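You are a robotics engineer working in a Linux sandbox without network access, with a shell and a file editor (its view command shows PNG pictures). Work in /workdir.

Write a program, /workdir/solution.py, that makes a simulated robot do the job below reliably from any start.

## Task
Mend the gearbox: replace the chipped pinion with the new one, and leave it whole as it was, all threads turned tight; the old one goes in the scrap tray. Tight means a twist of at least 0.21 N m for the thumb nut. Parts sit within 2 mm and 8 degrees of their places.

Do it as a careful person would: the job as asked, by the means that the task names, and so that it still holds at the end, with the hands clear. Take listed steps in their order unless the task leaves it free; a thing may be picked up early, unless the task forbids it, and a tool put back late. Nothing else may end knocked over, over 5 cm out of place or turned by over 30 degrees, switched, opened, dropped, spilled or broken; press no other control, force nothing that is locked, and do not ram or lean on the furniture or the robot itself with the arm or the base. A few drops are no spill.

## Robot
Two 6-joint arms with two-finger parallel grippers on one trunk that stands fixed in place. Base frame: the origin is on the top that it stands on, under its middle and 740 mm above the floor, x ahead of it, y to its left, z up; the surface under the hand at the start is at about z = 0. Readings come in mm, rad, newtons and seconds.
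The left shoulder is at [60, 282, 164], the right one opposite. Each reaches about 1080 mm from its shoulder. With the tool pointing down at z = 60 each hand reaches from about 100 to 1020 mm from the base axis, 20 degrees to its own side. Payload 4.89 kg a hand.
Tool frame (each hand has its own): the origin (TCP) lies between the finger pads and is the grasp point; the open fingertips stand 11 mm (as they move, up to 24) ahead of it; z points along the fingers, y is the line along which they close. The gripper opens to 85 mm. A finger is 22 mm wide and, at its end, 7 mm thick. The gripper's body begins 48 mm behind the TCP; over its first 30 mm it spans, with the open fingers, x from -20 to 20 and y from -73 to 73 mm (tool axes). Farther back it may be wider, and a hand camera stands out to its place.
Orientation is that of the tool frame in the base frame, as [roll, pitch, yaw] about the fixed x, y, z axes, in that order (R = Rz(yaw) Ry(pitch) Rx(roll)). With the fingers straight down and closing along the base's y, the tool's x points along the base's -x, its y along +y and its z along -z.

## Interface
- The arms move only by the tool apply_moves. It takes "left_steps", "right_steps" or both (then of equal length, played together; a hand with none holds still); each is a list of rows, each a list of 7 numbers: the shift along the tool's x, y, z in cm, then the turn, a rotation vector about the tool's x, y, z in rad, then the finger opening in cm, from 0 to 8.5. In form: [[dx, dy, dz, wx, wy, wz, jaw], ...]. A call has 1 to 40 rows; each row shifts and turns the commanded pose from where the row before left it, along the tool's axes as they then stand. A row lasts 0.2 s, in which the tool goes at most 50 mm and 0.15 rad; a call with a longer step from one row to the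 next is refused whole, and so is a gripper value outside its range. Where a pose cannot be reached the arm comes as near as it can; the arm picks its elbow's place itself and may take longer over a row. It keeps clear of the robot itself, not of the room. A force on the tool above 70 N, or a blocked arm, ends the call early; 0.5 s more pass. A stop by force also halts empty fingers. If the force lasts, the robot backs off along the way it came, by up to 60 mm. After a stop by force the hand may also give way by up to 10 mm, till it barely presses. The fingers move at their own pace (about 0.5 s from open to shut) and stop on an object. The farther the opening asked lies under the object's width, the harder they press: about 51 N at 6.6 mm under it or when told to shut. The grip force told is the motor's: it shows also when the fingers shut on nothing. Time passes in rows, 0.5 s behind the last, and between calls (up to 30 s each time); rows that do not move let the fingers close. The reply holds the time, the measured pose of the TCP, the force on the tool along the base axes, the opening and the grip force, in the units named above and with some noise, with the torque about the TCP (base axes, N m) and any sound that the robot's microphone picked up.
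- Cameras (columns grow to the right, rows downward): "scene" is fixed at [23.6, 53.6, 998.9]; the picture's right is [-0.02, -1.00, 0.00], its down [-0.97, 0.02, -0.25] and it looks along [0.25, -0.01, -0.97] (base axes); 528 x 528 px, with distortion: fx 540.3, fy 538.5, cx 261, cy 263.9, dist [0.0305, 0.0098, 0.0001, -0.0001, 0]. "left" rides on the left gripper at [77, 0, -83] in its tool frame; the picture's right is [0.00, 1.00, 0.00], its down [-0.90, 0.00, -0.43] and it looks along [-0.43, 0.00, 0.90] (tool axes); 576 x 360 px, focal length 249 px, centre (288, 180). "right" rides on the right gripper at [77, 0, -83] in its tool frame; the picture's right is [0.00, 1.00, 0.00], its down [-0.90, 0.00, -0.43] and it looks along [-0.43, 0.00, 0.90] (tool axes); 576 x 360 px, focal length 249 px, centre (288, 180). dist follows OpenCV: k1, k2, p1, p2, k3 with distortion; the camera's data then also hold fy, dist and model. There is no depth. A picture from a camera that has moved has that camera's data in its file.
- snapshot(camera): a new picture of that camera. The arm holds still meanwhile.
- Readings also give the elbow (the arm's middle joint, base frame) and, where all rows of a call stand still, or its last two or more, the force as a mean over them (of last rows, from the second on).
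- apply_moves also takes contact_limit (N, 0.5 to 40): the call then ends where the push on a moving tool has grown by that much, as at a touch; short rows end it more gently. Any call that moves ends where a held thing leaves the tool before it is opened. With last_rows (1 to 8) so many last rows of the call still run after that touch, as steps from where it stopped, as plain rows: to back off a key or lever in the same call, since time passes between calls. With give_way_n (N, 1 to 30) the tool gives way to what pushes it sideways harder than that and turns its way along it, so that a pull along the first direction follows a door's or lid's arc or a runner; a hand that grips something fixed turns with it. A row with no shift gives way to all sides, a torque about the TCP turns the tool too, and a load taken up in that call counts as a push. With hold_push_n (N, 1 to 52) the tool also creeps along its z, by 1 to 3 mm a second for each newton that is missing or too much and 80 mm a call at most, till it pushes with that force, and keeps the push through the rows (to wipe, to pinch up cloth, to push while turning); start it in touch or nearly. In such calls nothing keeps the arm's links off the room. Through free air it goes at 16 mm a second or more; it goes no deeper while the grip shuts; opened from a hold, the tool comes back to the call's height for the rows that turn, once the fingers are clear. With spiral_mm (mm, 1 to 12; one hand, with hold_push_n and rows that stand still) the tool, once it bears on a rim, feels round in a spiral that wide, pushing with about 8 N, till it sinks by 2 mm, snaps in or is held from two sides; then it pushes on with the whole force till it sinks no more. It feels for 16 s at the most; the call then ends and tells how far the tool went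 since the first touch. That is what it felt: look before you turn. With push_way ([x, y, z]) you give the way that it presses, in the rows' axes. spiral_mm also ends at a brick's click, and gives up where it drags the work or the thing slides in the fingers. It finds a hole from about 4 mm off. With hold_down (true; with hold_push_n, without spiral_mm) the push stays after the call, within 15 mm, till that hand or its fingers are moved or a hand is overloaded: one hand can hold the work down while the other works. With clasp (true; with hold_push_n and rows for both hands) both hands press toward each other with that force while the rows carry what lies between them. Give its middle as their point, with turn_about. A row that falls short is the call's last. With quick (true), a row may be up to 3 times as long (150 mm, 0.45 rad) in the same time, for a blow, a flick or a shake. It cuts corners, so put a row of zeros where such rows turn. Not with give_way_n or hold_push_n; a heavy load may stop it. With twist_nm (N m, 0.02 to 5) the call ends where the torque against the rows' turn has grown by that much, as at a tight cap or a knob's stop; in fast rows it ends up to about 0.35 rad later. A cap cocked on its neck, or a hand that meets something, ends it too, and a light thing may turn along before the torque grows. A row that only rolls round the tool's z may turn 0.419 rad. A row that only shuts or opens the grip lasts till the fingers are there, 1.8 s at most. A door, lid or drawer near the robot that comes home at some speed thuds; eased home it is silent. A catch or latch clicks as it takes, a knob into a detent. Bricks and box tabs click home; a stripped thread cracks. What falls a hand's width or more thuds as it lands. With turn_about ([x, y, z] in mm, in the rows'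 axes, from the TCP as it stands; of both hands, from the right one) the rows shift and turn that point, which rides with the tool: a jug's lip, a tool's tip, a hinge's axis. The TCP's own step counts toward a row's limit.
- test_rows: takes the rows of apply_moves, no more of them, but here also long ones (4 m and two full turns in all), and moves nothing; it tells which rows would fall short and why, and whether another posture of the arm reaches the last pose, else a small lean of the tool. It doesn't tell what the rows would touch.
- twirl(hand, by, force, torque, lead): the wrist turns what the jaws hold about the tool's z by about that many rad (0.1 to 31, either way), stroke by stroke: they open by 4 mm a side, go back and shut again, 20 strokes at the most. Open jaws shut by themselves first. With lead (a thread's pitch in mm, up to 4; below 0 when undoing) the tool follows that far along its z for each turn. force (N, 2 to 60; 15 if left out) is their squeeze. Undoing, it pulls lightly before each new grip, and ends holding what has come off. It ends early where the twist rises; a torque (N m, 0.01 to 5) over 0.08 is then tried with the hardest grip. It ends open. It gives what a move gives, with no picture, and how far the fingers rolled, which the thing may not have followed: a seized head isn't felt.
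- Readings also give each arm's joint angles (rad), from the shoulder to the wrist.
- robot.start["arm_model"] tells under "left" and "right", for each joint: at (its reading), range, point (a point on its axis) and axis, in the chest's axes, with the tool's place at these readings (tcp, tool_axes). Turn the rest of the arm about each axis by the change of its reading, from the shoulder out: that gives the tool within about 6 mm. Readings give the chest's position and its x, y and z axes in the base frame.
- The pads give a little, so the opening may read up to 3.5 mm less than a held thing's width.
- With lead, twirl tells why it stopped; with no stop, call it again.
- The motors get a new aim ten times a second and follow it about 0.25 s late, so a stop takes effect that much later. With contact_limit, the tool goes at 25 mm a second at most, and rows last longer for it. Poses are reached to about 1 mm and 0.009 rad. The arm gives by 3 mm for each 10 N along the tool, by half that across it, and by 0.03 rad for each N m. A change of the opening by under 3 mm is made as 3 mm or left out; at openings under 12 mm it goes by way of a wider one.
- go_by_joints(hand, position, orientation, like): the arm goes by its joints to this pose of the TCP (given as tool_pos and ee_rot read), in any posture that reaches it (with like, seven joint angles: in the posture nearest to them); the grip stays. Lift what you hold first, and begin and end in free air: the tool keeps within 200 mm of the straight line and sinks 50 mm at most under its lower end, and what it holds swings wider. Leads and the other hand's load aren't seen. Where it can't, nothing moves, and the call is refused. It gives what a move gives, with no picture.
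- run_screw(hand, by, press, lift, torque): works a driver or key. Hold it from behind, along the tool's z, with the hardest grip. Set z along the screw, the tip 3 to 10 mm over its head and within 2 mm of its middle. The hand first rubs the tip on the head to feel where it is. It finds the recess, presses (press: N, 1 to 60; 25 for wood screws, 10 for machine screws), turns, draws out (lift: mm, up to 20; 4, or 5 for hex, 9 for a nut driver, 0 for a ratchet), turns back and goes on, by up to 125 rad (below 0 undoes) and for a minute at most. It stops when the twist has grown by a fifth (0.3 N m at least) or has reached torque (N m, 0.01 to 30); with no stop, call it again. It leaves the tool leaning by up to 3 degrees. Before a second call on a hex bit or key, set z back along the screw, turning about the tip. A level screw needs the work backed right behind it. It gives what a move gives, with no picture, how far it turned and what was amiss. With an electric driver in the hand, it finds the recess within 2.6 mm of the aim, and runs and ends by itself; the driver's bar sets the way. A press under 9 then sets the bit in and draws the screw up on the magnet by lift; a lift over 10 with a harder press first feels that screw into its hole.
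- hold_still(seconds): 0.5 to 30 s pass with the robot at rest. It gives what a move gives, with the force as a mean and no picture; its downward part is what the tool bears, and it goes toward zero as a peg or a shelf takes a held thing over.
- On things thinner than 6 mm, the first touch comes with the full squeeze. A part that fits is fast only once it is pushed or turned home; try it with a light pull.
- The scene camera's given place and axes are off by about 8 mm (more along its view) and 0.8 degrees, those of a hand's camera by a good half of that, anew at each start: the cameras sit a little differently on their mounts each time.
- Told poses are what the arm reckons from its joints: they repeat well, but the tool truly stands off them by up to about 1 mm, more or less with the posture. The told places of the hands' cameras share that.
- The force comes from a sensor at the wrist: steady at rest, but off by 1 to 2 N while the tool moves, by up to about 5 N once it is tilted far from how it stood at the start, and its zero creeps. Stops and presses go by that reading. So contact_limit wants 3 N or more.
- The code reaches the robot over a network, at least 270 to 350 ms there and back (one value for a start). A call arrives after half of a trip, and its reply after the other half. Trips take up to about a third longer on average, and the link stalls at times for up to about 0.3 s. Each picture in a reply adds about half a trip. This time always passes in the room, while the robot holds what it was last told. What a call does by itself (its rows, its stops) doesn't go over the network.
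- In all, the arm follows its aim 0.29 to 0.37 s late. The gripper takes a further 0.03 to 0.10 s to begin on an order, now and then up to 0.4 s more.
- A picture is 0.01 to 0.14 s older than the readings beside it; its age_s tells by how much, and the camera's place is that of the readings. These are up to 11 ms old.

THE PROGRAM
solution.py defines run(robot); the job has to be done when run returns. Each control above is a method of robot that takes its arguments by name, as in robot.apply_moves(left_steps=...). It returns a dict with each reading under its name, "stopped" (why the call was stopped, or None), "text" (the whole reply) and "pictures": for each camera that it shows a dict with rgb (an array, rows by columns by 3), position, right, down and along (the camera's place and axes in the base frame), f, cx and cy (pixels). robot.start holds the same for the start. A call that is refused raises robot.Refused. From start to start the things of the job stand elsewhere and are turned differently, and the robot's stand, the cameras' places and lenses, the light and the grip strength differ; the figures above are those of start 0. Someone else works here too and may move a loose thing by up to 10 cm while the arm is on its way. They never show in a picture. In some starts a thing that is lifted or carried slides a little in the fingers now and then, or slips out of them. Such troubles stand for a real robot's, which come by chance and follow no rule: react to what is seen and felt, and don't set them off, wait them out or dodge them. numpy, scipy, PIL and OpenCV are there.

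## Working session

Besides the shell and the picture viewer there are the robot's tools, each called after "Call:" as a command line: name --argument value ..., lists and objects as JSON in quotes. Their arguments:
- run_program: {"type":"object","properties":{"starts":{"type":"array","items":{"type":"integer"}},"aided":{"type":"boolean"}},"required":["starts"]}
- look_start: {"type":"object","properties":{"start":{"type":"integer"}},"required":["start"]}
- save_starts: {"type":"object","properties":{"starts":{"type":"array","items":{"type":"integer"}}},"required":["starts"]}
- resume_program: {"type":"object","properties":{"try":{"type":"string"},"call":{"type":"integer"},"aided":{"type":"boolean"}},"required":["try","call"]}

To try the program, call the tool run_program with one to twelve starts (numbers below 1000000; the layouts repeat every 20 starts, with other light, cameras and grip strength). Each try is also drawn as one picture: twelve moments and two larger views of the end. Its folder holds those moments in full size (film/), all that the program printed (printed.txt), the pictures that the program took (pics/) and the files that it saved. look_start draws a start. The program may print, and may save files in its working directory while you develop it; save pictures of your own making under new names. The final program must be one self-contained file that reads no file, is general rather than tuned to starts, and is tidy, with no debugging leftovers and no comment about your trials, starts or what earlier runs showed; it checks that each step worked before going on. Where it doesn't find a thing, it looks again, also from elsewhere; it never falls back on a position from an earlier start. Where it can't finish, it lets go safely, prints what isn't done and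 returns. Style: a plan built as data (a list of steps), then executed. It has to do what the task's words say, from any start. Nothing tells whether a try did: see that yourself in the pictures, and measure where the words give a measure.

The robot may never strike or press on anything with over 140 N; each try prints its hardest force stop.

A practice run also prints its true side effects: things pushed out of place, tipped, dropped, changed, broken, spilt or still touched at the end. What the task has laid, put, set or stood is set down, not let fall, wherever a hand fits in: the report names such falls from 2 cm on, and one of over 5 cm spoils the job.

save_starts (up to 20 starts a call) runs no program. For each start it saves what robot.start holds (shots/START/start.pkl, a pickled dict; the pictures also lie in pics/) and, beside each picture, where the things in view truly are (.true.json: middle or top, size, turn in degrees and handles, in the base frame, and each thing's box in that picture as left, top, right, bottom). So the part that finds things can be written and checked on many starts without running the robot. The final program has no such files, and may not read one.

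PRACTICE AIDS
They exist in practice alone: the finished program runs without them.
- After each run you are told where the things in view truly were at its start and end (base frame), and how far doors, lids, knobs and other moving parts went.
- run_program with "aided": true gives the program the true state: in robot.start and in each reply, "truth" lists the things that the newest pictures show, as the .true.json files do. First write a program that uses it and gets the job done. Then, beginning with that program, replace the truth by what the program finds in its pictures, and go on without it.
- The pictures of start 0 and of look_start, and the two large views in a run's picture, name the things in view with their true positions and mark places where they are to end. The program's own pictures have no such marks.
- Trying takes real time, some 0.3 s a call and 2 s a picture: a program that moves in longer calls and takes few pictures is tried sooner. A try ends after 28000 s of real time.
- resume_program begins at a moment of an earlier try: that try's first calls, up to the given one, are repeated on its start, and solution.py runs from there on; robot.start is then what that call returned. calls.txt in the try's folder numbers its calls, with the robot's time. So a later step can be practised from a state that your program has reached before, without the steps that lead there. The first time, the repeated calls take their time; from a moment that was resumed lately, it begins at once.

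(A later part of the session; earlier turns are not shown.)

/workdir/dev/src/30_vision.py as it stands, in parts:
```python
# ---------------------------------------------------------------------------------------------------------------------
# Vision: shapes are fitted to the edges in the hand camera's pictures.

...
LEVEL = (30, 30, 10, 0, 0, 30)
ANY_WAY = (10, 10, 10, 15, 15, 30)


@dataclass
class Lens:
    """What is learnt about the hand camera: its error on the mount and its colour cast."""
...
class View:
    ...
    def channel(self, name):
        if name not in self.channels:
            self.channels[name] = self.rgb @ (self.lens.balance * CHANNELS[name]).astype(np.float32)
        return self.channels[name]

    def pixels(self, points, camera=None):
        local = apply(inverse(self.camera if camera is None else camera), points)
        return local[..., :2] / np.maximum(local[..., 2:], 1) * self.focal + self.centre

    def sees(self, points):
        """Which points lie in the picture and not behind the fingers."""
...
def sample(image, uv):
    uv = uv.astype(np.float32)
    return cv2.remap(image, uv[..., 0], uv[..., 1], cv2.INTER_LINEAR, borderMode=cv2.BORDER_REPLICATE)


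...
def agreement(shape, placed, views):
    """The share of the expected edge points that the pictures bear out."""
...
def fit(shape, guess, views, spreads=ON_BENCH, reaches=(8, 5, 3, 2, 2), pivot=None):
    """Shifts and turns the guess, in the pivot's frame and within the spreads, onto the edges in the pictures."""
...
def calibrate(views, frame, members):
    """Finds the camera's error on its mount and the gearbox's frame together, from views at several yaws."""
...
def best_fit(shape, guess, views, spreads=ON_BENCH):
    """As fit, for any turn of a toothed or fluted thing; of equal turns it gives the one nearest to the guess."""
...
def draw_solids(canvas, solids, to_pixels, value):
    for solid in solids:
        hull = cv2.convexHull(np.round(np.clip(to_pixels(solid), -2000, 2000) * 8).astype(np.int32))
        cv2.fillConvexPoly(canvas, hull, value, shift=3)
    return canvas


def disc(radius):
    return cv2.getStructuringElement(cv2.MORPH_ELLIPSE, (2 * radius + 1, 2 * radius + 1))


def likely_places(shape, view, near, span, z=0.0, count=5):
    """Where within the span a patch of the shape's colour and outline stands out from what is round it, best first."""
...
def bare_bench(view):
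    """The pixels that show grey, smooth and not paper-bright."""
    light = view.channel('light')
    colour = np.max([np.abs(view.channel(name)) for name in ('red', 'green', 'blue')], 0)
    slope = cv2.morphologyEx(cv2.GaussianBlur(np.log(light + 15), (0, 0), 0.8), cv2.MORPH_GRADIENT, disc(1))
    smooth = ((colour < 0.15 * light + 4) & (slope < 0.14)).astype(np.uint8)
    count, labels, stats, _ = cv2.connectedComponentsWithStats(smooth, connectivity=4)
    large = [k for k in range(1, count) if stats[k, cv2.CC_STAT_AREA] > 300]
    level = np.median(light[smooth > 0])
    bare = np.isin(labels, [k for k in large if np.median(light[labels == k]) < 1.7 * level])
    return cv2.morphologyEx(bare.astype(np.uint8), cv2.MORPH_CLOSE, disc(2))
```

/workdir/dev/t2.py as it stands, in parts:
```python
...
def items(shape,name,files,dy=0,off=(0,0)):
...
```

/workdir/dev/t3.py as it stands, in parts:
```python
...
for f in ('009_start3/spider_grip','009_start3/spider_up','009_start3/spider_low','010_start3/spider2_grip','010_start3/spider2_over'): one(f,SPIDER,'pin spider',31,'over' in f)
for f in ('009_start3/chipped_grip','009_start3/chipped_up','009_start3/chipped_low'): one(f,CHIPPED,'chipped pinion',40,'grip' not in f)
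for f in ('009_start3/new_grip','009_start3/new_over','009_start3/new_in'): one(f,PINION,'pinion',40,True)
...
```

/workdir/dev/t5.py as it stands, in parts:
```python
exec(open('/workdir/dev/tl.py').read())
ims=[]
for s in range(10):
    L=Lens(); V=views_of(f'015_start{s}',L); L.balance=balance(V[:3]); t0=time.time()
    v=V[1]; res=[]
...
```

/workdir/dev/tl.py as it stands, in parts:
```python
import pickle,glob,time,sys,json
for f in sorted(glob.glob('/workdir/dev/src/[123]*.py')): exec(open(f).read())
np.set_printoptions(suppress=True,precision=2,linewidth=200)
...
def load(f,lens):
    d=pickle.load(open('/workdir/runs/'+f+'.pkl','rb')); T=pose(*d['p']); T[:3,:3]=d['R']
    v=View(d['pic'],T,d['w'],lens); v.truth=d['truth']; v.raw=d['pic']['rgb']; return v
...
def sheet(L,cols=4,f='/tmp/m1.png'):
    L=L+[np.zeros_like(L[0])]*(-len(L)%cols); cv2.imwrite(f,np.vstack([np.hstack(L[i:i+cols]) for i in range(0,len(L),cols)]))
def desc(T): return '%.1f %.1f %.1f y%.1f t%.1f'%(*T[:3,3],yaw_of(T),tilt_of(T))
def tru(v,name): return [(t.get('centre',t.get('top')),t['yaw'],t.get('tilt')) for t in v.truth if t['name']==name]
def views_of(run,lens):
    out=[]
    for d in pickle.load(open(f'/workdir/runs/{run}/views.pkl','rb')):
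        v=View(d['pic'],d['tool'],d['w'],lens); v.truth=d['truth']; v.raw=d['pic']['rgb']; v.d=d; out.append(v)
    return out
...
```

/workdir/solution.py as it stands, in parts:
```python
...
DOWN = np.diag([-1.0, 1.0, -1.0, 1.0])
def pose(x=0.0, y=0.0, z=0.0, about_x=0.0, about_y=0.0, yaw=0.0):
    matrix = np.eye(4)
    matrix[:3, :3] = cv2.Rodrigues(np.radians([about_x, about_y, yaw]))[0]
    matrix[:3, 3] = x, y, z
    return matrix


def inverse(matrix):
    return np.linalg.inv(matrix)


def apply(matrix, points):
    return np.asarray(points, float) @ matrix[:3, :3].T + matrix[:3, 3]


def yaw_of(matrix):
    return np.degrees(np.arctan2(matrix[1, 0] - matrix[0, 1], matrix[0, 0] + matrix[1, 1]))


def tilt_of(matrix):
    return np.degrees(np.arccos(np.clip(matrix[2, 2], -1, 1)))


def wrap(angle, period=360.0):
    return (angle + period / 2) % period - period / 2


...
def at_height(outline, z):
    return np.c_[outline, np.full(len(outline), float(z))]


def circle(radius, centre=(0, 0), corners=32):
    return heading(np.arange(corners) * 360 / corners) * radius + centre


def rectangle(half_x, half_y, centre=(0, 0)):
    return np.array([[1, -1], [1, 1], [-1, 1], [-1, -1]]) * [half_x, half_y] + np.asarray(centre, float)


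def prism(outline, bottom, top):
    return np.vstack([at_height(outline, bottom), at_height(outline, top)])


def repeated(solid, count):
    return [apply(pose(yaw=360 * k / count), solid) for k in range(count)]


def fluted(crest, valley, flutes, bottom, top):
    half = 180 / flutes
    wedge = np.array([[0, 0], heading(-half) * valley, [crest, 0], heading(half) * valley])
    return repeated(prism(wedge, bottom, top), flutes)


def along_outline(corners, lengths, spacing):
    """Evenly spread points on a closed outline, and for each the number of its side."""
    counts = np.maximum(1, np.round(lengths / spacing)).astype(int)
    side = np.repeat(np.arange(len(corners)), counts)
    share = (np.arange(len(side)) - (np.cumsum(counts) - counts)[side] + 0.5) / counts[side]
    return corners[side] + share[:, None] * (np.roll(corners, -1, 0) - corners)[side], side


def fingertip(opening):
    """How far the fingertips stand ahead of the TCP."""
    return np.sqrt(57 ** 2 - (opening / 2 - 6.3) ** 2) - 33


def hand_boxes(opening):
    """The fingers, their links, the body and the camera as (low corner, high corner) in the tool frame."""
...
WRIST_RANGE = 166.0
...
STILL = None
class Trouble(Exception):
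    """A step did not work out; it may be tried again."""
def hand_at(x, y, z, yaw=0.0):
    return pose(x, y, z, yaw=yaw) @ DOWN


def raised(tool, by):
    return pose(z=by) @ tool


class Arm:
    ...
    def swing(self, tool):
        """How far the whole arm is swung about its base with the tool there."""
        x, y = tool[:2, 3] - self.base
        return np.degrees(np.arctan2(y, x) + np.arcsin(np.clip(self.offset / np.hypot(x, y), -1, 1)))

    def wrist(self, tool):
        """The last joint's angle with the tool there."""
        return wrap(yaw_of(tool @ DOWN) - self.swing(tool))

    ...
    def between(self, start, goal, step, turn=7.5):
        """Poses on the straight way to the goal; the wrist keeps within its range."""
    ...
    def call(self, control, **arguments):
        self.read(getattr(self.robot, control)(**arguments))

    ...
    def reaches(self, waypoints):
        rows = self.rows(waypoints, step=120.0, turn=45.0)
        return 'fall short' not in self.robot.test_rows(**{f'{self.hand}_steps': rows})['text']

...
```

View /tmp/m1.png

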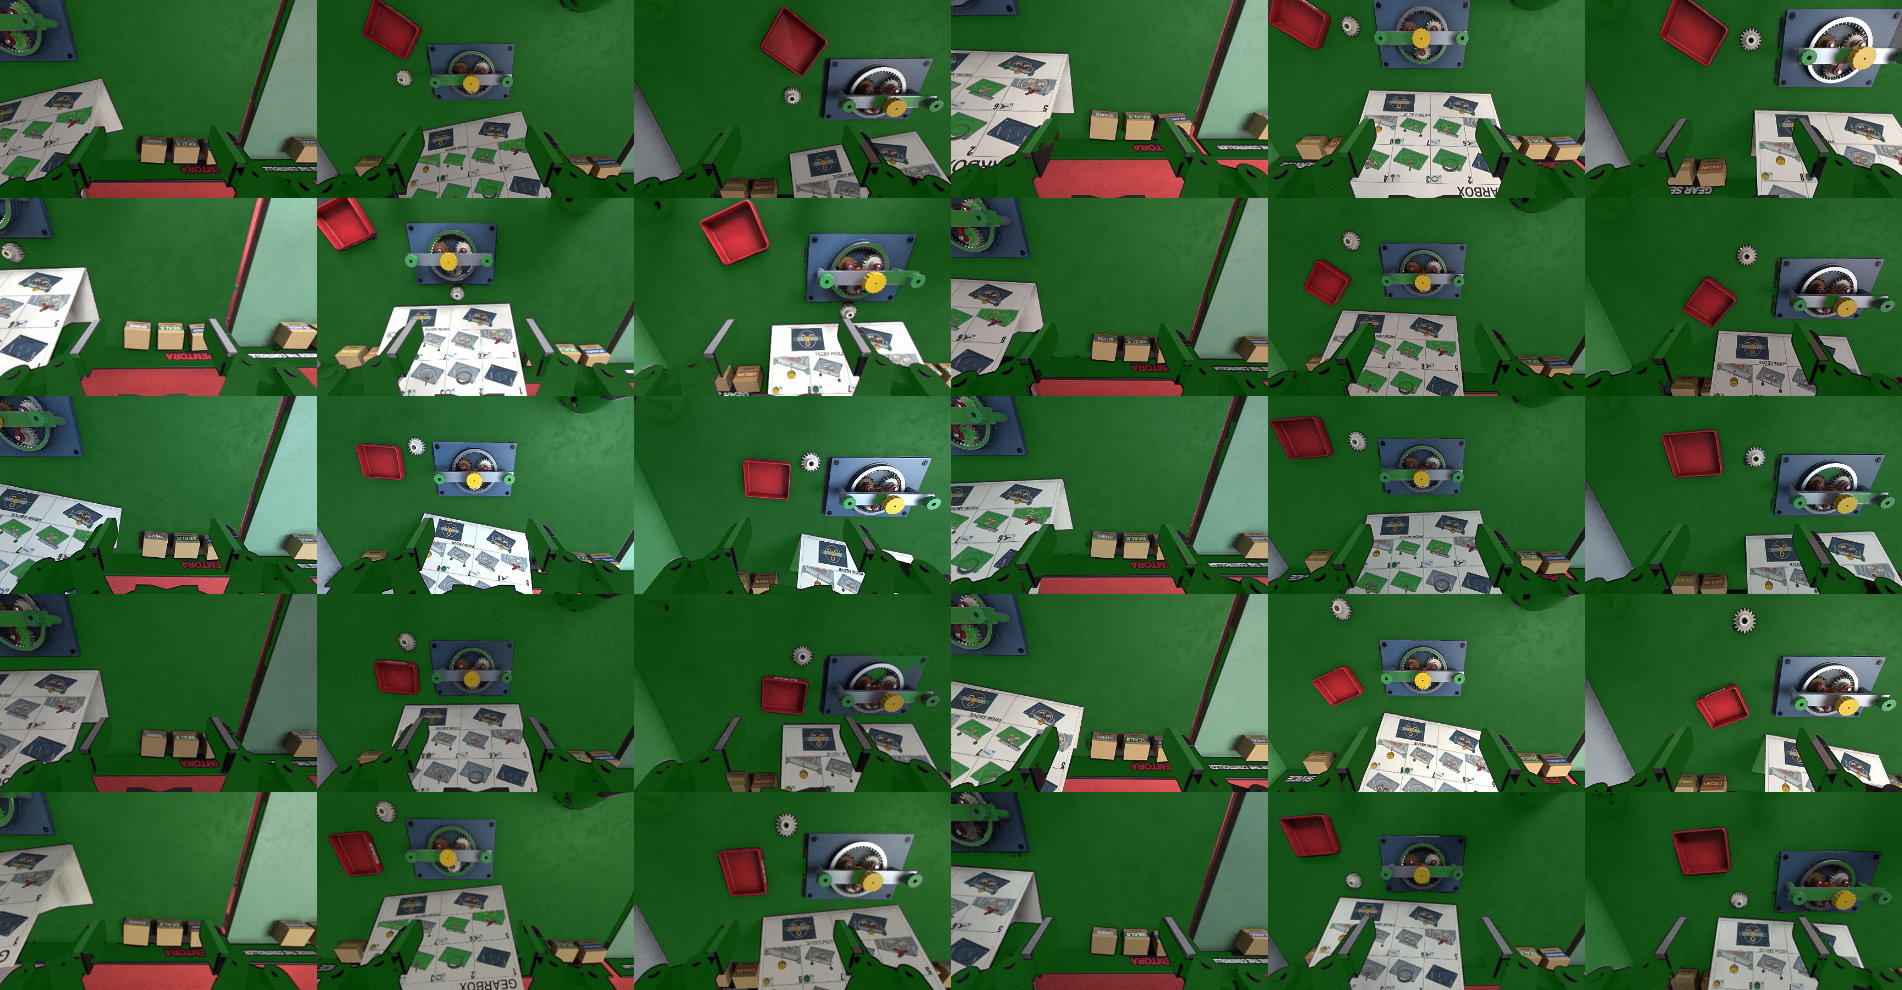

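```bash
cd /workdir/dev; python3 - <<'E'
s=open('src/30_vision.py').read()
s=s.replace("cv2.CC_STAT_AREA] > 300]","cv2.CC_STAT_AREA] > 4000]")
s=s.replace("ANY_WAY = (10, 10, 10, 15, 15, 30)\n","ANY_WAY = (10, 10, 10, 15, 15, 30)\nON_AXIS = (0.15, 0.15, 10, 0, 0, 10)\nIN_HAND = (0.1, 0.1, 8, 0, 3, 0.3)\n")
s+='''
def colour_balance(views):
    rgb = np.concatenate([view.rgb[:len(view.rgb) // 2:4, ::4].reshape(-1, 3) for view in views])
    cast = np.median(rgb / (rgb.mean(1, keepdims=True) + 1), 0)
    return cast.mean() / cast


def gearbox_in(view, near):
    """The gearbox's frame, roughly: where a knob stands midway between two nuts."""
    for knob in likely_places(KNOB, view, near, 400, z=KNOB_SEAT):
        nuts = [nut[:2, 3] for nut in likely_places(NUT, view, knob[:2, 3], 130, z=NUT_SEAT)]
        for first, second in itertools.combinations(nuts, 2):
            (x, y), middle = first - second, (first + second) / 2
            if abs(np.hypot(x, y) - 2 * POST_DISTANCE) < 15 and np.linalg.norm(middle - knob[:2, 3]) < 15:
                return pose(*middle, yaw=wrap(np.degrees(np.arctan2(y, x)) - 90, 180))
    return None

'''
open('src/30_vision.py','w').write(s)
E
cat > src/20_shapes.py <<'E'

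# ---------------------------------------------------------------------------------------------------------------------
# The things of the job, each in its own frame: the origin in the middle of its foot, z up.

@dataclass
class Rim:
    """An edge on a face that looks up, inside which a colour channel reads higher than outside."""
    outline: np.ndarray
    z: float
    channel: str


@dataclass
class Grip:
    """The width between the pads, the TCP's height over the foot, and the hand's yaws that suit."""
    width: float
    height: float
    yaws: range = range(0, 360, 15)

    @property
    def opening(self):
        return self.width + 13


@dataclass(eq=False)
class Shape:
    channel: str
    period: float
    solids: list
    rims: list = field(default_factory=list)
    grip: Grip = None
    outlined: bool = True

    def __post_init__(self):
        corners = np.vstack(self.solids)
        self.height, self.radius = corners[:, 2].max(), np.linalg.norm(corners[:, :2], axis=1).max()
        hull = cv2.convexHull(corners[:, :2].astype(np.float32))[:, 0]
        outline = along_outline(hull, np.linalg.norm(np.roll(hull, -1, 0) - hull, axis=1), 8.0)[0]
        self.cloud = prism(np.vstack([outline, outline / 2, [[0, 0]]]), 0, self.height)


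def hole(radius, z, centre=(0, 0), channel='dark'):
    return Rim(circle(radius, centre, 20), z, channel)


def pinion(channel, rims):
    flanks = [[19, -2.1], [22.3, -2], [24.8, -0.8], [24.8, 0.8], [22.3, 2], [19, 2.1]]
    tooth = np.vstack([prism(flanks, 2.5, 12.5), prism([[19, 0], [24.7, 0]], 0, 14)])
    return Shape(channel, 20, [prism(circle(19.3), 0, 14), prism(circle(11), 14, 28), *repeated(tooth, 18)], rims,
                 Grip(21.5, 39.5))


PIN_CIRCLE, POST_DISTANCE = 37.5, 95.0
POSTS = [(0, POST_DISTANCE), (0, -POST_DISTANCE)]
PINION_SEAT, SPIDER_SEAT, BRIDGE_SEAT, NUT_SEAT, KNOB_SEAT = 16.0, 44.0, 66.0, 76.0, 80.0
PIN_TOP, STUD_TOP, SHAFT_TOP, TRAY_FLOOR = 56.0, 90.0, 92.0, 4.0
THREAD_PITCH = 1.25

PLATE = Shape('blue', 180, [prism(rectangle(88.2, 125.2), 0, 16)], [Rim(rectangle(88.2, 125.2), 16, 'blue')], outlined=False)
HOUSING = [*PLATE.solids, prism(circle(75), 0, 34), prism(circle(6), 0, SHAFT_TOP),
           *(prism(circle(11, post), 0, BRIDGE_SEAT) for post in POSTS), *(prism(circle(4, post), 0, STUD_TOP) for post in POSTS)]
PIN = [prism(circle(11), 0, SPIDER_SEAT - PINION_SEAT), prism(circle(4.5), 0, PIN_TOP - PINION_SEAT)]
KNOB = Shape('yellow', 22.5, [prism(circle(11), 0, 12.5), *fluted(20.9, 19.5, 16, 12.5, 28)], [hole(2, 28)], Grip(41.5, 26))
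NUT = Shape('green', 30, [prism(circle(8), 0, 7.4), *fluted(14.9, 14, 12, 7.4, 21)], [hole(4.4, 21)], Grip(29.5, 26))
BRIDGE = Shape('light', 180, [prism(rectangle(15, 110), 0, 10)],
               [Rim(rectangle(15.1, 110.1), 10, 'light'), hole(7.5, 10), *(hole(5.5, 10, post) for post in POSTS)],
               Grip(30, 24.5, range(90, 360, 180)), outlined=False)
SPIDER = Shape('red', 120, [prism(circle(13.9), 0, 20), *repeated(prism(circle(9.1, (PIN_CIRCLE, 0), 20), 0, 6.5), 3),
                            *repeated(prism(rectangle(12, 4.75, (20, 0)), 0.5, 6), 3)],
               [hole(6.6, 20)], Grip(28, 31, range(0, 360, 60)))
PINION = pinion('cream', [hole(6.5, 28, channel='yellow'), hole(5, 28, channel='blue')])
CHIPPED = pinion('brown', [hole(5, 28)])
TRAY = Shape('red', 180, [prism(rectangle(58.5, 49), 0, 30)])

E
cat > src/50_bench.py <<'E'

# ---------------------------------------------------------------------------------------------------------------------
# A map of the bench: where it is bare, and how high things stand on it.

def hand_cloud(opening):
    """Points that fill the lower part of the hand, in the tool frame."""
    grids = []
    for low, high in hand_boxes(opening):
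        axes = [np.linspace(a, b, int((b - a) / step) + 2) for a, b, step in zip(low, high, (10, 10, 40))]
        grids.append(np.stack(np.meshgrid(*axes), -1).reshape(-1, 3))
    return np.vstack(grids)


class Bench:
    CELL, CORNER, SIZE = 2.5, np.array([-100.0, -600.0]), (560, 380)
    TALLEST, STEEPEST = 280.0, 2.0

    def __init__(self):
        self.bare = np.zeros(self.SIZE, bool)
        self.clutter = np.zeros(self.SIZE, np.float32)

    def cells(self, points):
        return (points[..., :2] - self.CORNER) / self.CELL

    def read(self, layer, points):
        column, row = np.moveaxis(np.round(self.cells(points)).astype(int), -1, 0)
        return layer[np.clip(row, 0, self.SIZE[0] - 1), np.clip(column, 0, self.SIZE[1] - 1)]

    def learn(self, views, known):
        """What is neither bare nor known counts as clutter that rises away from the robot, as the leaflet does."""
        rows, columns = np.indices(self.SIZE)
        ground = np.dstack([np.dstack([columns, rows]) * self.CELL + self.CORNER, np.zeros(self.SIZE)])
        bare, strange = np.zeros(self.SIZE, np.uint8), np.zeros(self.SIZE, np.uint8)
        for view in views:
            uv, seen = view.pixels(ground), view.sees(ground)
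            explained = cv2.dilate(draw_solids(np.zeros(view.rgb.shape[:2], np.uint8), known, view.pixels, 1), disc(6))
            plain = sample(bare_bench(view), uv) > 0
            bare |= seen & plain
            strange |= seen & ~plain & (sample(explained, uv) == 0)
        own = draw_solids(np.zeros(self.SIZE, np.uint8), known, self.cells, 1)
        self.bare = cv2.morphologyEx(bare | own, cv2.MORPH_CLOSE, disc(2)) > 0
        strange = cv2.morphologyEx(strange * ~self.bare, cv2.MORPH_OPEN, disc(3)) > 0
        depth = np.zeros(self.SIZE[0])
        for column in range(self.SIZE[1]):
            depth = (depth + self.CELL) * (strange[:, column] | (depth > 0) & ~self.bare[:, column])
            self.clutter[:, column] = np.minimum(self.STEEPEST * depth, self.TALLEST)

    def heights(self, solids, margin=0.0):
        layer = np.zeros(self.SIZE, np.float32)
        for solid in sorted(solids, key=lambda solid: solid[:, 2].max()):
            draw_solids(layer, [solid], self.cells, float(solid[:, 2].max()))
        return cv2.dilate(np.maximum(layer, self.clutter), disc(int(margin / self.CELL)))

    def overlap(self, heights, points):
        """How far the points would have to rise to be above everything."""
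        return np.max(self.read(heights, points) - points[:, 2])

    def distances(self, taken):
        return cv2.distanceTransform((~taken).astype(np.uint8), cv2.DIST_L2, 5) * self.CELL

E
cat > src/60_job.py <<'E'

# ---------------------------------------------------------------------------------------------------------------------
# The job.

LOOKOUTS = [(400, 470, 320), (260, 130, 360), (230, -100, 280)]
MORE_LOOKOUTS = [(170, 30, 260, 0), (400, -200, 330, -40), (300, 300, 330, 40), (250, -150, 280, -90), (400, 560, 320, 90)]
AT_REST = (330, -160, 680)
HOVER, CARRY_HEIGHT = 32.0, 38.0
SURE = 0.6
STROKE, STROKE_ROWS = 300.0, 13
TIGHT = 0.4


@dataclass(eq=False)
class Part:
    name: str
    shape: Shape
    placed: np.ndarray
    seat: np.ndarray = None
    entry: float = 0.0
    grasp: np.ndarray = None
    seat_yaw: float = 0.0
    tight: bool = False

    @property
    def on_axis(self):
        """Whether it sits on its shaft, pin or stud, home or not."""
        return (self.seat is not None and np.linalg.norm((self.placed - self.seat)[:2, 3]) < 3.5
                and tilt_of(self.placed) < 12 and self.placed[2, 3] < self.entry + 3)

    @property
    def home(self):
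        return self.on_axis and abs(self.placed[2, 3] - self.seat[2, 3]) < 1.5

    @property
    def solids(self):
        return [apply(self.placed, solid) for solid in self.shape.solids]


class Job:
    def __init__(self, robot):
        self.robot, self.arm, self.idle = robot, Arm(robot, 'left'), Arm(robot, 'right')
        self.lens, self.bench = Lens(), Bench()
        self.parts, self.fixed, self.overview = {}, [], []
        self.frame = self.held = None

    # Looking.

    def look(self):
        picture = self.robot.snapshot(camera=self.arm.hand)['pictures'][self.arm.hand]
        return View(picture, self.arm.tool, self.arm.opening, self.lens)

    def look_from(self, tool):
        """A view from there, or from as near as the arm comes."""
        self.arm.move(self.route(tool))
        self.check_held()
        return self.look()

    def could_be(self, part, placed):
        """Whether a thing seen there is not already accounted for as something else."""
        twins = [other.placed for other in self.parts.values() if other is not part and other.shape is part.shape]
        return (all(np.linalg.norm((twin - placed)[:2, 3]) > part.shape.radius for twin in twins)
                and self.bench.read(self.bench.clutter, placed[:2, 3]) < 20)

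    def sighting(self, part, view, span):
        """The part's pose if this view shows it: where it was last seen, or else within the span."""
        def guesses():
            yield part.placed
            yield from likely_places(part.shape, view, part.placed[:2, 3], span)
        for guess in guesses():
            result = best_fit(part.shape, guess, [view])
            if result.score > SURE and self.could_be(part, result.placed):
                return result.placed
        return None

    def search(self, part):
        x, y = part.placed[:2, 3]
        yaw = yaw_of(self.arm.tool @ DOWN)
        nearby = [(hand_at(x, y, 230, turn), 170) for turn in (yaw, yaw + 120, yaw - 120)]
        for tool, span in nearby + [(hand_at(*place), 500) for place in LOOKOUTS + MORE_LOOKOUTS]:
            if abs(self.arm.wrist(tool)) < WRIST_RANGE:
                placed = self.sighting(part, self.look_from(tool), span)
                if placed is not None:
                    part.placed = placed
                    return
        raise Trouble(f'the {part.name} is not to be seen')

    def locate(self, part):
        """Looks for a loose part from where the hand is, then from elsewhere; True if it is where it was thought to be."""
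        expected, placed = part.placed, self.sighting(part, self.look(), 130)
        if placed is None:
            self.search(part)
            return False
        part.placed = placed
        return np.abs(apply(placed, part.shape.cloud) - apply(expected, part.shape.cloud)).max() < 4 or (
            part.shape.period <= 30 and np.linalg.norm((placed - expected)[:3, 3]) < 3)

    def measure_on_axis(self, part):
        """Looks how high the part sits on its shaft, pin or stud; False if it is not seen there."""
        view = self.look()
        spreads = LEVEL if part.shape is BRIDGE else ON_AXIS
        results = [best_fit(part.shape, raised(part.seat, height), [view], spreads)
                   for height in np.arange(0, part.entry - part.seat[2, 3] + 1, 6)]
        best = max(results, key=lambda result: result.score)
        if best.score > 0.4:
            part.placed = best.placed
        return best.score > 0.4 and part.on_axis

    def track_held(self, view):
        """Follows the held part where it has slid in the fingers."""
        part, tool = self.held, self.arm.tool
        expected, pads = tool @ part.grasp, tool @ pose(z=fingertip(self.arm.opening) - 8)
        best = max((fit(part.shape, raised(expected, -slide), [view], IN_HAND, pivot=pads) for slide in (0, 5, 10)),
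                   key=lambda result: result.score)
        if best.score > max(0.4, agreement(part.shape, expected, [view]) + 0.15):
            part.grasp = inverse(tool) @ best.placed

    # Getting about.

    def solids(self, without=None):
        return self.fixed + [solid for part in self.parts.values() if part not in (self.held, without) for solid in part.solids]

    def route(self, goal):
        """Waypoints to the goal: straight up, over all that is known to stand in the way, and straight down."""
        cloud = hand_cloud(max(self.arm.jaw, self.arm.opening))
        if self.held:
            cloud = np.vstack([cloud, apply(self.held.grasp, self.held.shape.cloud)])
        heights = np.maximum(self.bench.heights(self.solids(), margin=12) + 11, CARRY_HEIGHT)
        line = [self.arm.aim, *self.arm.between(self.arm.aim, goal, step=15.0)]
        own = np.array([tool[2, 3] for tool in line])
        floors = own + [self.bench.overlap(heights, apply(tool, cloud)) for tool in line]
        floors[[0, -1]] = np.maximum(floors, own)[[0, -1]]
        if self.frame is None:
            floors = np.maximum(floors, min(own[-1], Bench.TALLEST + 40))
        apart = np.abs(np.arange(len(line))[:, None] - np.arange(len(line)))
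        levels = np.max(floors - 12.0 * np.maximum(apart - 1, 0), axis=1)
        way = [raised(tool, level - z) for tool, level, z in zip(line, levels, own)]
        rise = [way[0], STILL] if levels[0] > own[0] + 2 else []
        sink = [STILL, goal] if levels[-1] > own[-1] + 2 else [goal]
        return [*rise, *way[2:-1:2], way[-1], *sink]

    def check_held(self):
        part = self.held
        if part and ('left the tool' in self.arm.stopped or self.arm.opening < part.shape.grip.width - 7):
            self.held, below = None, self.arm.tool @ part.grasp
            part.placed = pose(*below[:2, 3], yaw=yaw_of(below))
            raise Trouble(f'the {part.name} has slipped out of the fingers')

    def play(self, rows, **options):
        """Runs the rows; False if a touch or a twist that was asked for ended them."""
        whole = self.arm.play(rows, **options)
        self.check_held()
        if not whole and not (options and 'asked' in self.arm.stopped):
            raise Trouble(self.arm.stopped or 'the hand does not reach there')
        return whole

    def move(self, waypoints, step=40.0, **options):
        return self.play(self.arm.rows(waypoints, step), **options)

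    def set_jaw(self, opening):
        """The row that takes the fingers to this opening."""
        self.arm.jaw = opening
        return [self.arm.row()]

    def best_tool(self, tools, opening, yaw, part):
        """Of these poses of the hand the one that is in reach, clear of the things round the part, and nearest to the yaw."""
        cloud = hand_cloud(opening)
        layers = [self.bench.heights(self.solids(without=part), margin) for margin in (0, 5, 12)]

        def cost(tool):
            overlaps = [self.bench.overlap(layer, apply(tool, cloud)) for layer in layers]
            return abs(wrap(yaw_of(tool @ DOWN) - yaw)) + np.dot(np.greater(overlaps, 0.5), (1000, 150, 50))
        for tool in sorted((tool for tool in tools if abs(self.arm.wrist(tool)) < WRIST_RANGE), key=cost):
            if self.arm.reaches([raised(self.arm.aim, 100), raised(tool, 100), tool]):
                return tool
        raise Trouble(f'the hand does not reach the place of the {part.name}')

    # Picking up and putting down.

    def grip_for(self, part, yaw):
        grip = part.shape.grip
        tools = [part.placed @ hand_at(0, 0, grip.height, turn) for turn in grip.yaws]
        return self.best_tool(tools, grip.opening, yaw, part)

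    def approach(self, part):
        """Brings the open fingers over a loose part, following it if it has been moved; gives the pose to grip it in."""
        for _ in range(5):
            yaw = yaw_of(part.placed @ inverse(part.grasp) @ DOWN) if part.grasp is not None else 0.0
            tool, expected = self.grip_for(part, yaw), part.placed
            self.move(self.route(raised(tool, HOVER)))
            if self.locate(part):
                if part.shape.period <= 30:
                    return pose(*(part.placed - expected)[:3, 3]) @ tool
                return part.placed @ inverse(expected) @ tool
        raise Trouble(f'the {part.name} is not where it was seen')

    def pick(self, part, yaw=None):
        grip = part.shape.grip
        self.arm.jaw = grip.opening
        if part.on_axis:
            tool = part.placed @ hand_at(0, 0, grip.height, (part.seat_yaw if yaw is None else yaw) - yaw_of(part.placed))
            self.move(self.route(raised(tool, HOVER / 2)))
        else:
            tool = self.approach(part)
        above = raised(tool, self.arm.aim[2, 3] - tool[2, 3])
        self.move([above, STILL, tool], step=4.0, contact_limit=5)
        if self.arm.tool[2, 3] > tool[2, 3] + 3:
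            raise Trouble(f'the fingers do not get down beside the {part.name}')
        self.play(self.set_jaw(0.0))
        if abs(self.arm.opening + 1 - grip.width) > 4:
            raise Trouble(f'the fingers have not got the {part.name}')
        seen = fit(part.shape, part.placed, [self.look()], reaches=(4, 3, 2, 2))
        if seen.score > SURE and np.linalg.norm((seen.placed - part.placed)[:2, 3]) < (1.5 if part.on_axis else 6):
            part.placed = seen.placed
        self.held, part.grasp = part, inverse(self.arm.tool) @ part.placed

    def lift(self, step=15.0):
        """Draws the held part straight up, till it is clear of its shaft, pin or stud."""
        part = self.held
        if part.on_axis:
            self.move([raised(self.arm.aim, part.entry + 11 - (self.arm.tool @ part.grasp)[2, 3])], step)

    def release(self):
        part, self.held = self.held, None
        part.placed = self.arm.tool @ part.grasp
        rows = self.set_jaw(part.shape.grip.opening)
        self.play(rows + self.arm.rows([self.arm.tool, raised(self.arm.tool, HOVER)], step=12.0))

    def set_down(self, placed):
        """Lowers the held part, from above that place, till it stands."""
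        part = self.held
        self.track_held(self.look())
        tool = placed @ inverse(part.grasp)
        above = raised(tool, self.arm.aim[2, 3] - tool[2, 3])
        rows = self.arm.rows([above, raised(tool, 6)], step=5.0) + [self.arm.row(tool[2, :3] * -2.0)] * 7
        self.play(rows, contact_limit=3)
        if (self.arm.tool @ part.grasp)[2, 3] > placed[2, 3] + 10:
            raise Trouble(f'something is in the way under the {part.name}')
        self.release()
        part.placed = pose(*part.placed[:2, 3], placed[2, 3], yaw=yaw_of(part.placed))

    def free_places(self, part):
        """Places on the bare bench for the part, best first: near, in easy reach, and with room for the hand all round."""
        bench = self.bench
        room = bench.distances(~bench.bare | (bench.heights(self.solids(without=part)) > 0))
        from_tall = bench.distances(bench.clutter > 40)
        spots = np.stack(np.meshgrid(np.arange(100, 620, 15.0), np.arange(-300, 700, 15.0)), -1).reshape(-1, 2)
        reach = np.linalg.norm(spots - self.arm.base, axis=1)
        from_robot = np.minimum(np.linalg.norm(spots, axis=1), np.linalg.norm(spots - self.idle.base, axis=1) - 100)
        common = (np.linalg.norm(spots - part.placed[:2, 3], axis=1) + 3 * np.maximum(0, 350 - reach)
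                  + 3 * np.maximum(0, reach - 620) + 3 * np.maximum(0, 240 - from_robot)
                  + 3 * np.maximum(0, 130 - bench.read(from_tall, spots)))
        options = []
        for turn in (0, 45, -45, 90, -90) if part.shape is BRIDGE else (0,):
            turned = pose(yaw=yaw_of(part.placed) + turn)
            gap = bench.read(room, spots[:, None] + apply(turned, part.shape.cloud)[:, :2]).min(1)
            costs = common + 8 * np.maximum(0, 50 - gap) + abs(turn) / 2
            options += [(costs[k], pose(*spots[k]) @ turned) for k in np.argsort(costs)[:40:4] if gap[k] > 12]
        return [placed for _, placed in sorted(options, key=lambda option: option[0])]

    def park(self):
        part = self.held
        for placed in self.free_places(part):
            turns = (0, 180) if part.shape is BRIDGE else range(0, 360, 30)
            tools = [placed @ pose(yaw=turn) @ inverse(part.grasp) for turn in turns]
            try:
                tool = self.best_tool(tools, part.shape.grip.opening, yaw_of(self.arm.tool @ DOWN), part)
            except Trouble:
                continue
            self.lift()
            self.move(self.route(raised(tool, CARRY_HEIGHT)), step=32.0)
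            return self.set_down(tool @ part.grasp)
        raise Trouble(f'there is no room for the {part.name}')

    def present(self, yaw=None):
        """Brings the held part over its seat; gives the hand's pose with the part home."""
        part = self.held
        yaw = part.seat_yaw if yaw is None else yaw
        turn = wrap(yaw - yaw_of(part.seat @ inverse(part.grasp) @ DOWN))
        if part.shape is not NUT:
            turn -= wrap(turn, part.shape.period)
        seat, clear = part.seat @ pose(yaw=turn), part.entry + 11 - part.seat[2, 3]
        self.lift()
        self.move(self.route(raised(seat, clear) @ inverse(part.grasp)), step=32.0)
        self.track_held(self.look())
        if tilt_of(self.arm.tool @ part.grasp) > 8:
            raise Trouble(f'the {part.name} has tilted in the fingers')
        return seat @ inverse(part.grasp)

    def feel_in(self, tool, short):
        """Lowers the held part onto its shaft, pin or stud, feeling about till it is no more than so far from home."""
        part = self.held
        for x, y, turn in [(0, 0, 0), (1, 0, 3), (-1, 0, -3), (0, 1, 6), (0, -1, -6), (2, 0, 0), (-2, 0, 0), (0, 2, 9), (0, -2, -9)]:
            goal = pose(x, y) @ tool @ pose(yaw=turn * min(1, 20 / part.shape.period))
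            above = raised(goal, self.arm.tool[2, 3] - goal[2, 3] + (2 if x or y else 0))
            self.move([above, STILL, raised(goal, -5)], step=3.0, contact_limit=4)
            if self.arm.tool[2, 3] < tool[2, 3] + short:
                return
        raise Trouble(f'the {part.name} does not go in')

    # Threads.

    def stroke(self, way):
        """Rows that turn the nut down (way 1) or up (way -1) by one stroke of the wrist."""
        turn = way * STROKE / STROKE_ROWS
        return [self.arm.row((0, 0, THREAD_PITCH * turn / 360), (0, 0, turn))] * STROKE_ROWS

    def new_hold(self, way):
        """Rows that let go of the nut, turn the wrist back and grip again."""
        rows = self.set_jaw(NUT.grip.opening - 2)
        rows += [self.arm.row(turn=(0, 0, -way * STROKE / STROKE_ROWS))] * STROKE_ROWS
        return rows + self.set_jaw(0.0)

    def holds_by_thread(self):
        """Tries the held nut with a light pull."""
        slack, level = self.arm.force[2], self.arm.aim
        self.move([raised(level, 4.5), STILL, STILL, STILL], step=1.5)
        caught = self.arm.force[2] < min(slack, 0) - 3
        if caught:
            self.move([level])
        return caught

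    # The steps of the plan.

    def make_room(self):
        self.idle.move([raised(self.idle.aim, 480 - self.idle.aim[2, 3]), hand_at(*AT_REST)])

    def has_room(self):
        return self.idle.tool[2, 3] > AT_REST[2] - 100

    def find_gearbox(self):
        self.overview = [self.look_from(hand_at(*place)) for place in LOOKOUTS]
        self.lens.balance = colour_balance(self.overview)
        for view in itertools.chain(self.overview[::-1], (self.look_from(hand_at(*place)) for place in MORE_LOOKOUTS)):
            view.channels.clear()
            frame = gearbox_in(view, view.tool[:2, 3])
            if frame is None:
                continue
            stations = [((0, -25, 190), -120), ((0, 0, 150), -50), ((-20, 25, 220), 20), ((0, 0, 160), 90)]
            self.arm.move([raised(hand_at(*frame[:2, 3], 0), self.arm.aim[2, 3])])
            views = [self.look_from(frame @ hand_at(*place, yaw)) for place, yaw in stations]
            members = [(PLATE, pose()), (KNOB, pose(z=KNOB_SEAT)), *((NUT, pose(*post, NUT_SEAT)) for post in POSTS)]
            frame = calibrate(views + self.overview[1:], frame, members)
            if min(agreement(shape, frame @ seat, views) for shape, seat in members) > SURE:
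                self.overview += views
                return self.lay_out(frame)

    def lay_out(self, frame):
        self.frame, self.fixed = frame, [apply(frame, solid) for solid in HOUSING]
        for name, shape, place, entry in [('knob', KNOB, (0, 0, KNOB_SEAT), SHAFT_TOP),
                                          ('left nut', NUT, (*POSTS[0], NUT_SEAT), STUD_TOP),
                                          ('right nut', NUT, (*POSTS[1], NUT_SEAT), STUD_TOP),
                                          ('bridge', BRIDGE, (0, 0, BRIDGE_SEAT), SHAFT_TOP),
                                          ('spider', SPIDER, (0, 0, SPIDER_SEAT), SHAFT_TOP)]:
            seat = frame @ pose(*place)
            self.parts[name] = Part(name, shape, seat, seat, entry, seat_yaw=yaw_of(frame) - (90 if shape is BRIDGE else 0))

    def knows_gearbox(self):
        return self.frame is not None

    def survey_bench(self):
        for name, shape in (('tray', TRAY), ('new pinion', PINION)):
            part = Part(name, shape, pose(*self.frame[:2, 3]))
            sightings = (self.sighting(part, view, 450) for view in self.overview[len(LOOKOUTS) - 1::-1])
            placed = next((placed for placed in sightings if placed is not None), None)
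            if placed is None:
                self.search(part)
            else:
                part.placed = placed
            self.parts[name] = part
        self.bench.learn(self.overview, self.solids())

    def knows_bench(self):
        return bool(self.free_places(self.parts['bridge']))

    def take_off(self, part):
        home = part.home
        self.pick(part)
        if home and part.on_axis:
            part.seat = part.placed
        self.park()

    def unscrew(self, part):
        if not part.on_axis:
            return self.take_off(part)
        home = part.home
        self.pick(part, yaw=self.arm.swing(part.seat) - STROKE / 2)
        if home:
            part.seat = part.placed
        for number in range(12):
            self.play((self.new_hold(-1) if number else []) + self.stroke(-1))
            part.placed = self.arm.tool @ part.grasp
            if not self.holds_by_thread():
                return self.park()
        raise Trouble(f'the {part.name} does not come off')

    def is_parked(self, part):
        if part.on_axis:
            return False
        self.locate(part)
        return part.placed[2, 3] < 1 and tilt_of(part.placed) < 1

    def find_pins(self):
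        spider = self.parts['spider']
        views = [self.look_from(self.frame @ hand_at(20, 0, 135, yaw)) for yaw in (-60, 0)]
        best = max((fit(SPIDER, spider.seat @ pose(yaw=turn), views) for turn in range(-60, 60, 12)), key=lambda result: result.score)
        if best.score < 0.4:
            raise Trouble('the spider is not seen in its place')
        spider.placed = spider.seat = pose(*spider.seat[:3, 3], yaw=yaw_of(best.placed))
        spider.seat_yaw = yaw_of(spider.seat)
        self.pins = [spider.seat @ pose(yaw=turn) @ pose(PIN_CIRCLE, 0, PINION_SEAT - SPIDER_SEAT) for turn in (0, 120, -120)]
        self.fixed += [apply(pin, solid) for pin in self.pins for solid in PIN]

    def knows_pins(self):
        return True

    def find_chipped(self):
        view = self.look_from(self.frame @ hand_at(60, 0, 140))
        brownness = [np.median(sample(view.channel('brown') / (view.channel('light') + 10),
                                      view.pixels(apply(pin, at_height(circle(16), 14)))[None])) for pin in self.pins]
        order = np.argsort(brownness)
        if brownness[order[2]] < brownness[order[1]] + 0.12:
            raise Trouble('no pinion looks worn')
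        pin = self.pins[order[2]]
        fits = [best_fit(shape, self.pins[k], [view], ON_AXIS) for k, shape in zip(order, (PINION, PINION, CHIPPED))]
        phase = np.angle(sum(f.score ** 2 * np.exp(2j * np.pi * yaw_of(f.placed) / PINION.period) for f in fits))
        seat = pose(*pin[:3, 3], yaw=phase / (2 * np.pi) * PINION.period)
        inward = wrap(yaw_of(pin) + 180)
        yaw = min((inward, inward + 180), key=lambda yaw: abs(self.arm.wrist(hand_at(*pin[:3, 3], yaw))) > 140)
        self.parts['chipped pinion'] = Part('chipped pinion', CHIPPED, seat, seat, PIN_TOP, seat_yaw=yaw)
        new = self.parts['new pinion']
        new.seat, new.entry, new.seat_yaw = seat, PIN_TOP, yaw

    def knows_chipped(self):
        return 'chipped pinion' in self.parts

    def scrap(self, part):
        tray = self.parts['tray']
        self.pick(part)
        for _ in range(4):
            tools = [tray.placed @ pose(z=TRAY_FLOOR, yaw=turn) @ inverse(part.grasp) for turn in range(0, 360, 15)]
            tool = self.best_tool(tools, part.shape.grip.opening, 0.0, tray)
            self.lift()
            part.seat = None
            self.move(self.route(raised(tool, CARRY_HEIGHT + 10)), step=32.0)
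            if self.locate(tray):
                return self.set_down(tool @ part.grasp)
        raise Trouble('the tray is not where it was seen')

    def is_scrapped(self, part):
        return part.seat is None

    def put_in(self, part):
        self.pick(part)
        self.feel_in(self.present(), short=6)
        self.release()

    def is_home(self, part):
        return self.measure_on_axis(part) and part.home

    def screw_on(self, part):
        yaw = self.arm.swing(part.seat) + STROKE / 2
        started = part.on_axis
        self.pick(part, yaw)
        if not started:
            self.feel_in(self.present(yaw), short=10)
        for number in range(12):
            if number:
                self.play(self.new_hold(1))
            if not self.play(self.stroke(1), twist_nm=0.12):
                break
            if number == 0 and not self.holds_by_thread():
                raise Trouble(f'the thread of the {part.name} has not caught')
        self.release()

    def tighten(self, part):
        self.pick(part, yaw_of(self.arm.tool @ DOWN))
        self.held = None
        self.arm.call('twirl', hand=self.arm.hand, by=3, force=40, torque=TIGHT, lead=THREAD_PITCH)
        part.tight = 'rose to the torque asked' in self.arm.text
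        self.held = part
        self.release()

    def is_tight(self, part):
        return part.tight and self.is_home(part)

    def press_on(self, part):
        self.pick(part)
        self.feel_in(self.present(), short=10)
        self.play([self.arm.row()] * 12, hold_push_n=35)
        self.release()

    def withdraw(self):
        self.move(self.route(raised(self.frame @ DOWN, 280)))

    def is_clear(self):
        return self.arm.tool[2, 3] > 250

    def let_go(self):
        """Leaves the hand empty and clear of everything."""
        if self.held:
            self.park()
        else:
            self.arm.play(self.set_jaw(min(85.0, max(self.arm.jaw, self.arm.opening + 10))))
            self.arm.move([raised(self.arm.aim, max(0, 150 - self.arm.aim[2, 3]))], step=20.0)


# ---------------------------------------------------------------------------------------------------------------------
# The plan.

@dataclass
class Step:
    words: str
    action: object
    check: object
    part: str = None


PLAN = [
    Step('draw the right arm out of the way', Job.make_room, Job.has_room),
    Step('find the gearbox', Job.find_gearbox, Job.knows_gearbox),
    Step('find the tray, the new pinion and room for the parts', Job.survey_bench, Job.knows_bench),
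    Step('pull the knob off', Job.take_off, Job.is_parked, 'knob'),
    Step('undo the left nut', Job.unscrew, Job.is_parked, 'left nut'),
    Step('undo the right nut', Job.unscrew, Job.is_parked, 'right nut'),
    Step('lift the bridge off', Job.take_off, Job.is_parked, 'bridge'),
    Step('find the pins', Job.find_pins, Job.knows_pins),
    Step('lift the spider off', Job.take_off, Job.is_parked, 'spider'),
    Step('find the chipped pinion', Job.find_chipped, Job.knows_chipped),
    Step('put the chipped pinion in the scrap tray', Job.scrap, Job.is_scrapped, 'chipped pinion'),
    Step('put the new pinion in', Job.put_in, Job.is_home, 'new pinion'),
    Step('put the spider back', Job.put_in, Job.is_home, 'spider'),
    Step('put the bridge back', Job.put_in, Job.is_home, 'bridge'),
    Step('screw the left nut on', Job.screw_on, Job.is_home, 'left nut'),
    Step('turn the left nut tight', Job.tighten, Job.is_tight, 'left nut'),
    Step('screw the right nut on', Job.screw_on, Job.is_home, 'right nut'),
    Step('turn the right nut tight', Job.tighten, Job.is_tight, 'right nut'),
    Step('press the knob on', Job.press_on, Job.is_home, 'knob'),
    Step('take the hand away', Job.withdraw, Job.is_clear),
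]
TRIES = 3


def carry_out(job, step):
    arguments = [job.parts[step.part]] if step.part else []
    for _ in range(TRIES):
        try:
            step.action(job, *arguments)
            if step.check(job, *arguments):
                return True
            print(f'Could not {step.words}: the check failed.')
        except (Trouble, job.robot.Refused) as trouble:
            print(f'Could not {step.words}: {trouble}.')
        try:
            job.let_go()
        except (Trouble, job.robot.Refused) as trouble:
            print(f'Could not clear the hand: {trouble}.')
    return False


def run(robot):
    job = Job(robot)
    for number, step in enumerate(PLAN):
        if not carry_out(job, step):
            print('Not done: ' + '; '.join(left.words for left in PLAN[number:]) + '.')
            return
    print('The gearbox is mended.')
E
cat > hooks.py <<'E'

# ---- development hooks
import pickle as _pk, time as _tm, sys as _sys, traceback as _tb
_log=open('log.txt','w',buffering=1); _print=print; _S=dict(n=0,clock=0,truth=None,job=None,step='')
np.set_printoptions(suppress=True,precision=1,linewidth=250)
def L(*a): _print(*a,file=_log)
def print(*a): _print('[%d]'%_S['clock'],*a); L('!!!!',*a)
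def _d(T): return '(%.1f %.1f %.1f y%.1f t%.1f)'%(*T[:3,3],yaw_of(T),tilt_of(T))
_NAMES={'knob':'drive knob','left nut':'thumb nut','right nut':'thumb nut','bridge':'bearing bridge','spider':'pin spider','new pinion':'pinion','chipped pinion':'chipped pinion','tray':'scrap tray'}
def _true(part,at=None):
    T=[t for t in _S['truth'] or [] if t['name']==_NAMES[part.name] and 'centre' in t]
    if not T: return ''
    at=part.placed if at is None else at
    t=min(T,key=lambda t:np.linalg.norm(np.array(t['centre'])-at[:3,3])); return 'TRUE %s foot %s y%s t%s'%(t['centre'][:2],t['foot_top_z'],t['yaw'],t['tilt'])
_call=Arm.call
def _c(self,control,**kw):
    r=getattr(self.robot,control)(**kw); self.read(r); _S['clock']=r['clock']; _S['n']+=1
    ex=[l for l in r['text'].split('\n') if not l.startswith(('left_','right_','chest','clock','truth')) and 'joints allow' not in l and l.strip()]
    n=len(kw.get(self.hand+'_steps',[])); o={k:v for k,v in kw.items() if 'steps' not in k}
    L('  #%d t%.0f %s n%d %s'%(_S['n'],r['clock'],_sys._getframe(2).f_code.co_name+'<'+_sys._getframe(3).f_code.co_name+'<'+_sys._getframe(4).f_code.co_name if control=='apply_moves' else control,n,o or ''),_d(self.tool@DOWN),'F',self.force,'T%.2f'%r[self.hand+'_wrist_torque'][2],'w%.1f g%.0f'%(self.opening,self.squeeze),' | '.join(ex)[:260])
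Arm.call=_c
_reaches=Arm.reaches
def _r(self,w):
    ok=_reaches(self,w); _S['n']+=1
    if not ok: L('  #%d no reach'%_S['n'],_d(w[-1]@DOWN))
    return ok
Arm.reaches=_r
def _look(self):
    r=self.robot.snapshot(camera=self.arm.hand); pic=r['pictures'][self.arm.hand]; _S['truth']=r.get('truth'); _S['n']+=1; _S['job']=self
    who=_sys._getframe(1).f_code.co_name
    _pk.dump(dict(pic={k:v for k,v in pic.items() if k!='rgb'},tool=self.arm.tool,w=self.arm.opening,truth=r.get('truth'),who=who,step=_S['step'],mount=self.lens.mount,balance=self.lens.balance,
        held=self.held and self.held.name,parts={k:(p.placed,p.seat,p.grasp) for k,p in self.parts.items()},jpg=cv2.imencode('.png',pic['rgb'])[1]),open('v%03d.pkl'%_S['n'],'wb'))
    L('  #%d look'%_S['n'],who)
    return View(pic,self.arm.tool,self.arm.opening,self.lens)
Job.look=_look
_last={}
def _wrapfit(name):
    f=globals()[name]
    def g(*a,**k):
        r=f(*a,**k); _last.setdefault('s',[]).append(round(float(r.score),2)); return r
    globals()[name]=g
_wrapfit('fit')
def _wrap(name):
    f=getattr(Job,name)
    def g(self,*a,**k):
        _last['s']=[]; r=f(self,*a,**k)
        p=a[0] if a and isinstance(a[0],Part) else self.held
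        if p is not None:
            at=self.arm.tool@p.grasp if self.held is p else p.placed
            L('    =',name,p.name,r if not isinstance(r,np.ndarray) else _d(r),_d(at),'grasp '+_d(DOWN@p.grasp) if self.held is p else '','score',max(_last['s'],default=None) if name!='pick' else _last['s'][-1:],_true(p,at))
        return r
    setattr(Job,name,g)
for _n in ('locate','search','measure_on_axis','track_held','pick'): _wrap(_n)
_co=carry_out
def carry_out(job,step):
    _S['step']=step.words; L('STEP',step.words,'t%.0f'%_S['clock'])
    if _S['job'] is not None: _pk.dump({k:v for k,v in job.__dict__.items() if k in('frame','fixed')}|dict(bare=job.bench.bare,clutter=job.bench.clutter),open('state.pkl','wb'))
    try: return _co(job,step)
    except Exception: L(_tb.format_exc()); raise
E
cat > build.sh <<'E'
#!/bin/bash
cd /workdir/dev; cat src/*.py > main.py; cat main.py "$@" > ../solution.py; python3 -c "exec(open('/workdir/solution.py').read())"; rm -f log.txt; wc -l main.py
E
chmod +x build.sh; ./build.sh hooks.py
cat > t6.py <<'E'
exec(open('/workdir/dev/main.py').read()); src=open('/workdir/dev/tl.py').read().replace("for f in sorted(glob.glob('/workdir/dev/src/[123]*.py')): exec(open(f).read())",""); exec(src)
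class R: pass
ims=[]
for s in range(10):
    r=R(); r.start=pickle.load(open(f'/workdir/shots/{s}/start.pkl','rb')); j=Job(r); V=views_of(f'015_start{s}',j.lens); j.overview=V
    t0=time.time(); j.lens.balance=colour_balance(V[:3])
    fr=[gearbox_in(v,v.tool[:2,3]) for v in V[2::-1]]; mem=[(PLATE,pose()),(KNOB,pose(z=80)),*((NUT,pose(*p,76)) for p in POSTS)]
    G=calibrate(V[3:]+V[1:3],[f for f in fr if f is not None][0],mem); j.lay_out(G); j.survey_bench(); t1=time.time()
    out=[]
    for n in ('knob','left nut','right nut','bridge','spider'):
        p=j.parts[n]; p.placed=j.free_places(p)[0]; out.append(desc(p.placed)[:-5])
    print(s,[f is not None for f in fr],desc(G),out,'%.1f %.1f'%(t1-t0,time.time()-t1))
    H=j.bench.heights(j.solids()); im=np.dstack([j.bench.bare*60,np.clip(H*2+(H>0)*60,0,255),j.bench.clutter*.9]).astype(np.uint8); ims.append(cv2.resize(im.transpose(1,0,2)[::-1,::-1],None,fx=.7,fy=.7))
sheet(ims,4)
E
python3 t6.py
```

```text
1153 main.py
0 [True, True, False] 300.3 119.9 0.0 y-0.0 t0.0 ['415.0 -75.0 0.0 y-0.0', '415.0 420.0 0.0 y-0.0', '280.0 -45.0 0.0 y-0.0', '490.0 465.0 0.0 y45.0', '355.0 345.0 0.0 y-0.0'] 7.0 0.2Traceback (most recent call last):
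  File "/workdir/dev/t6.py", line 11, in <module>
    p=j.parts[n]; p.placed=j.free_places(p)[0]; out.append(desc(p.placed)[:-5])
                           ~~~~~~~~~~~~~~~~^^^
IndexError: list index out of range
```

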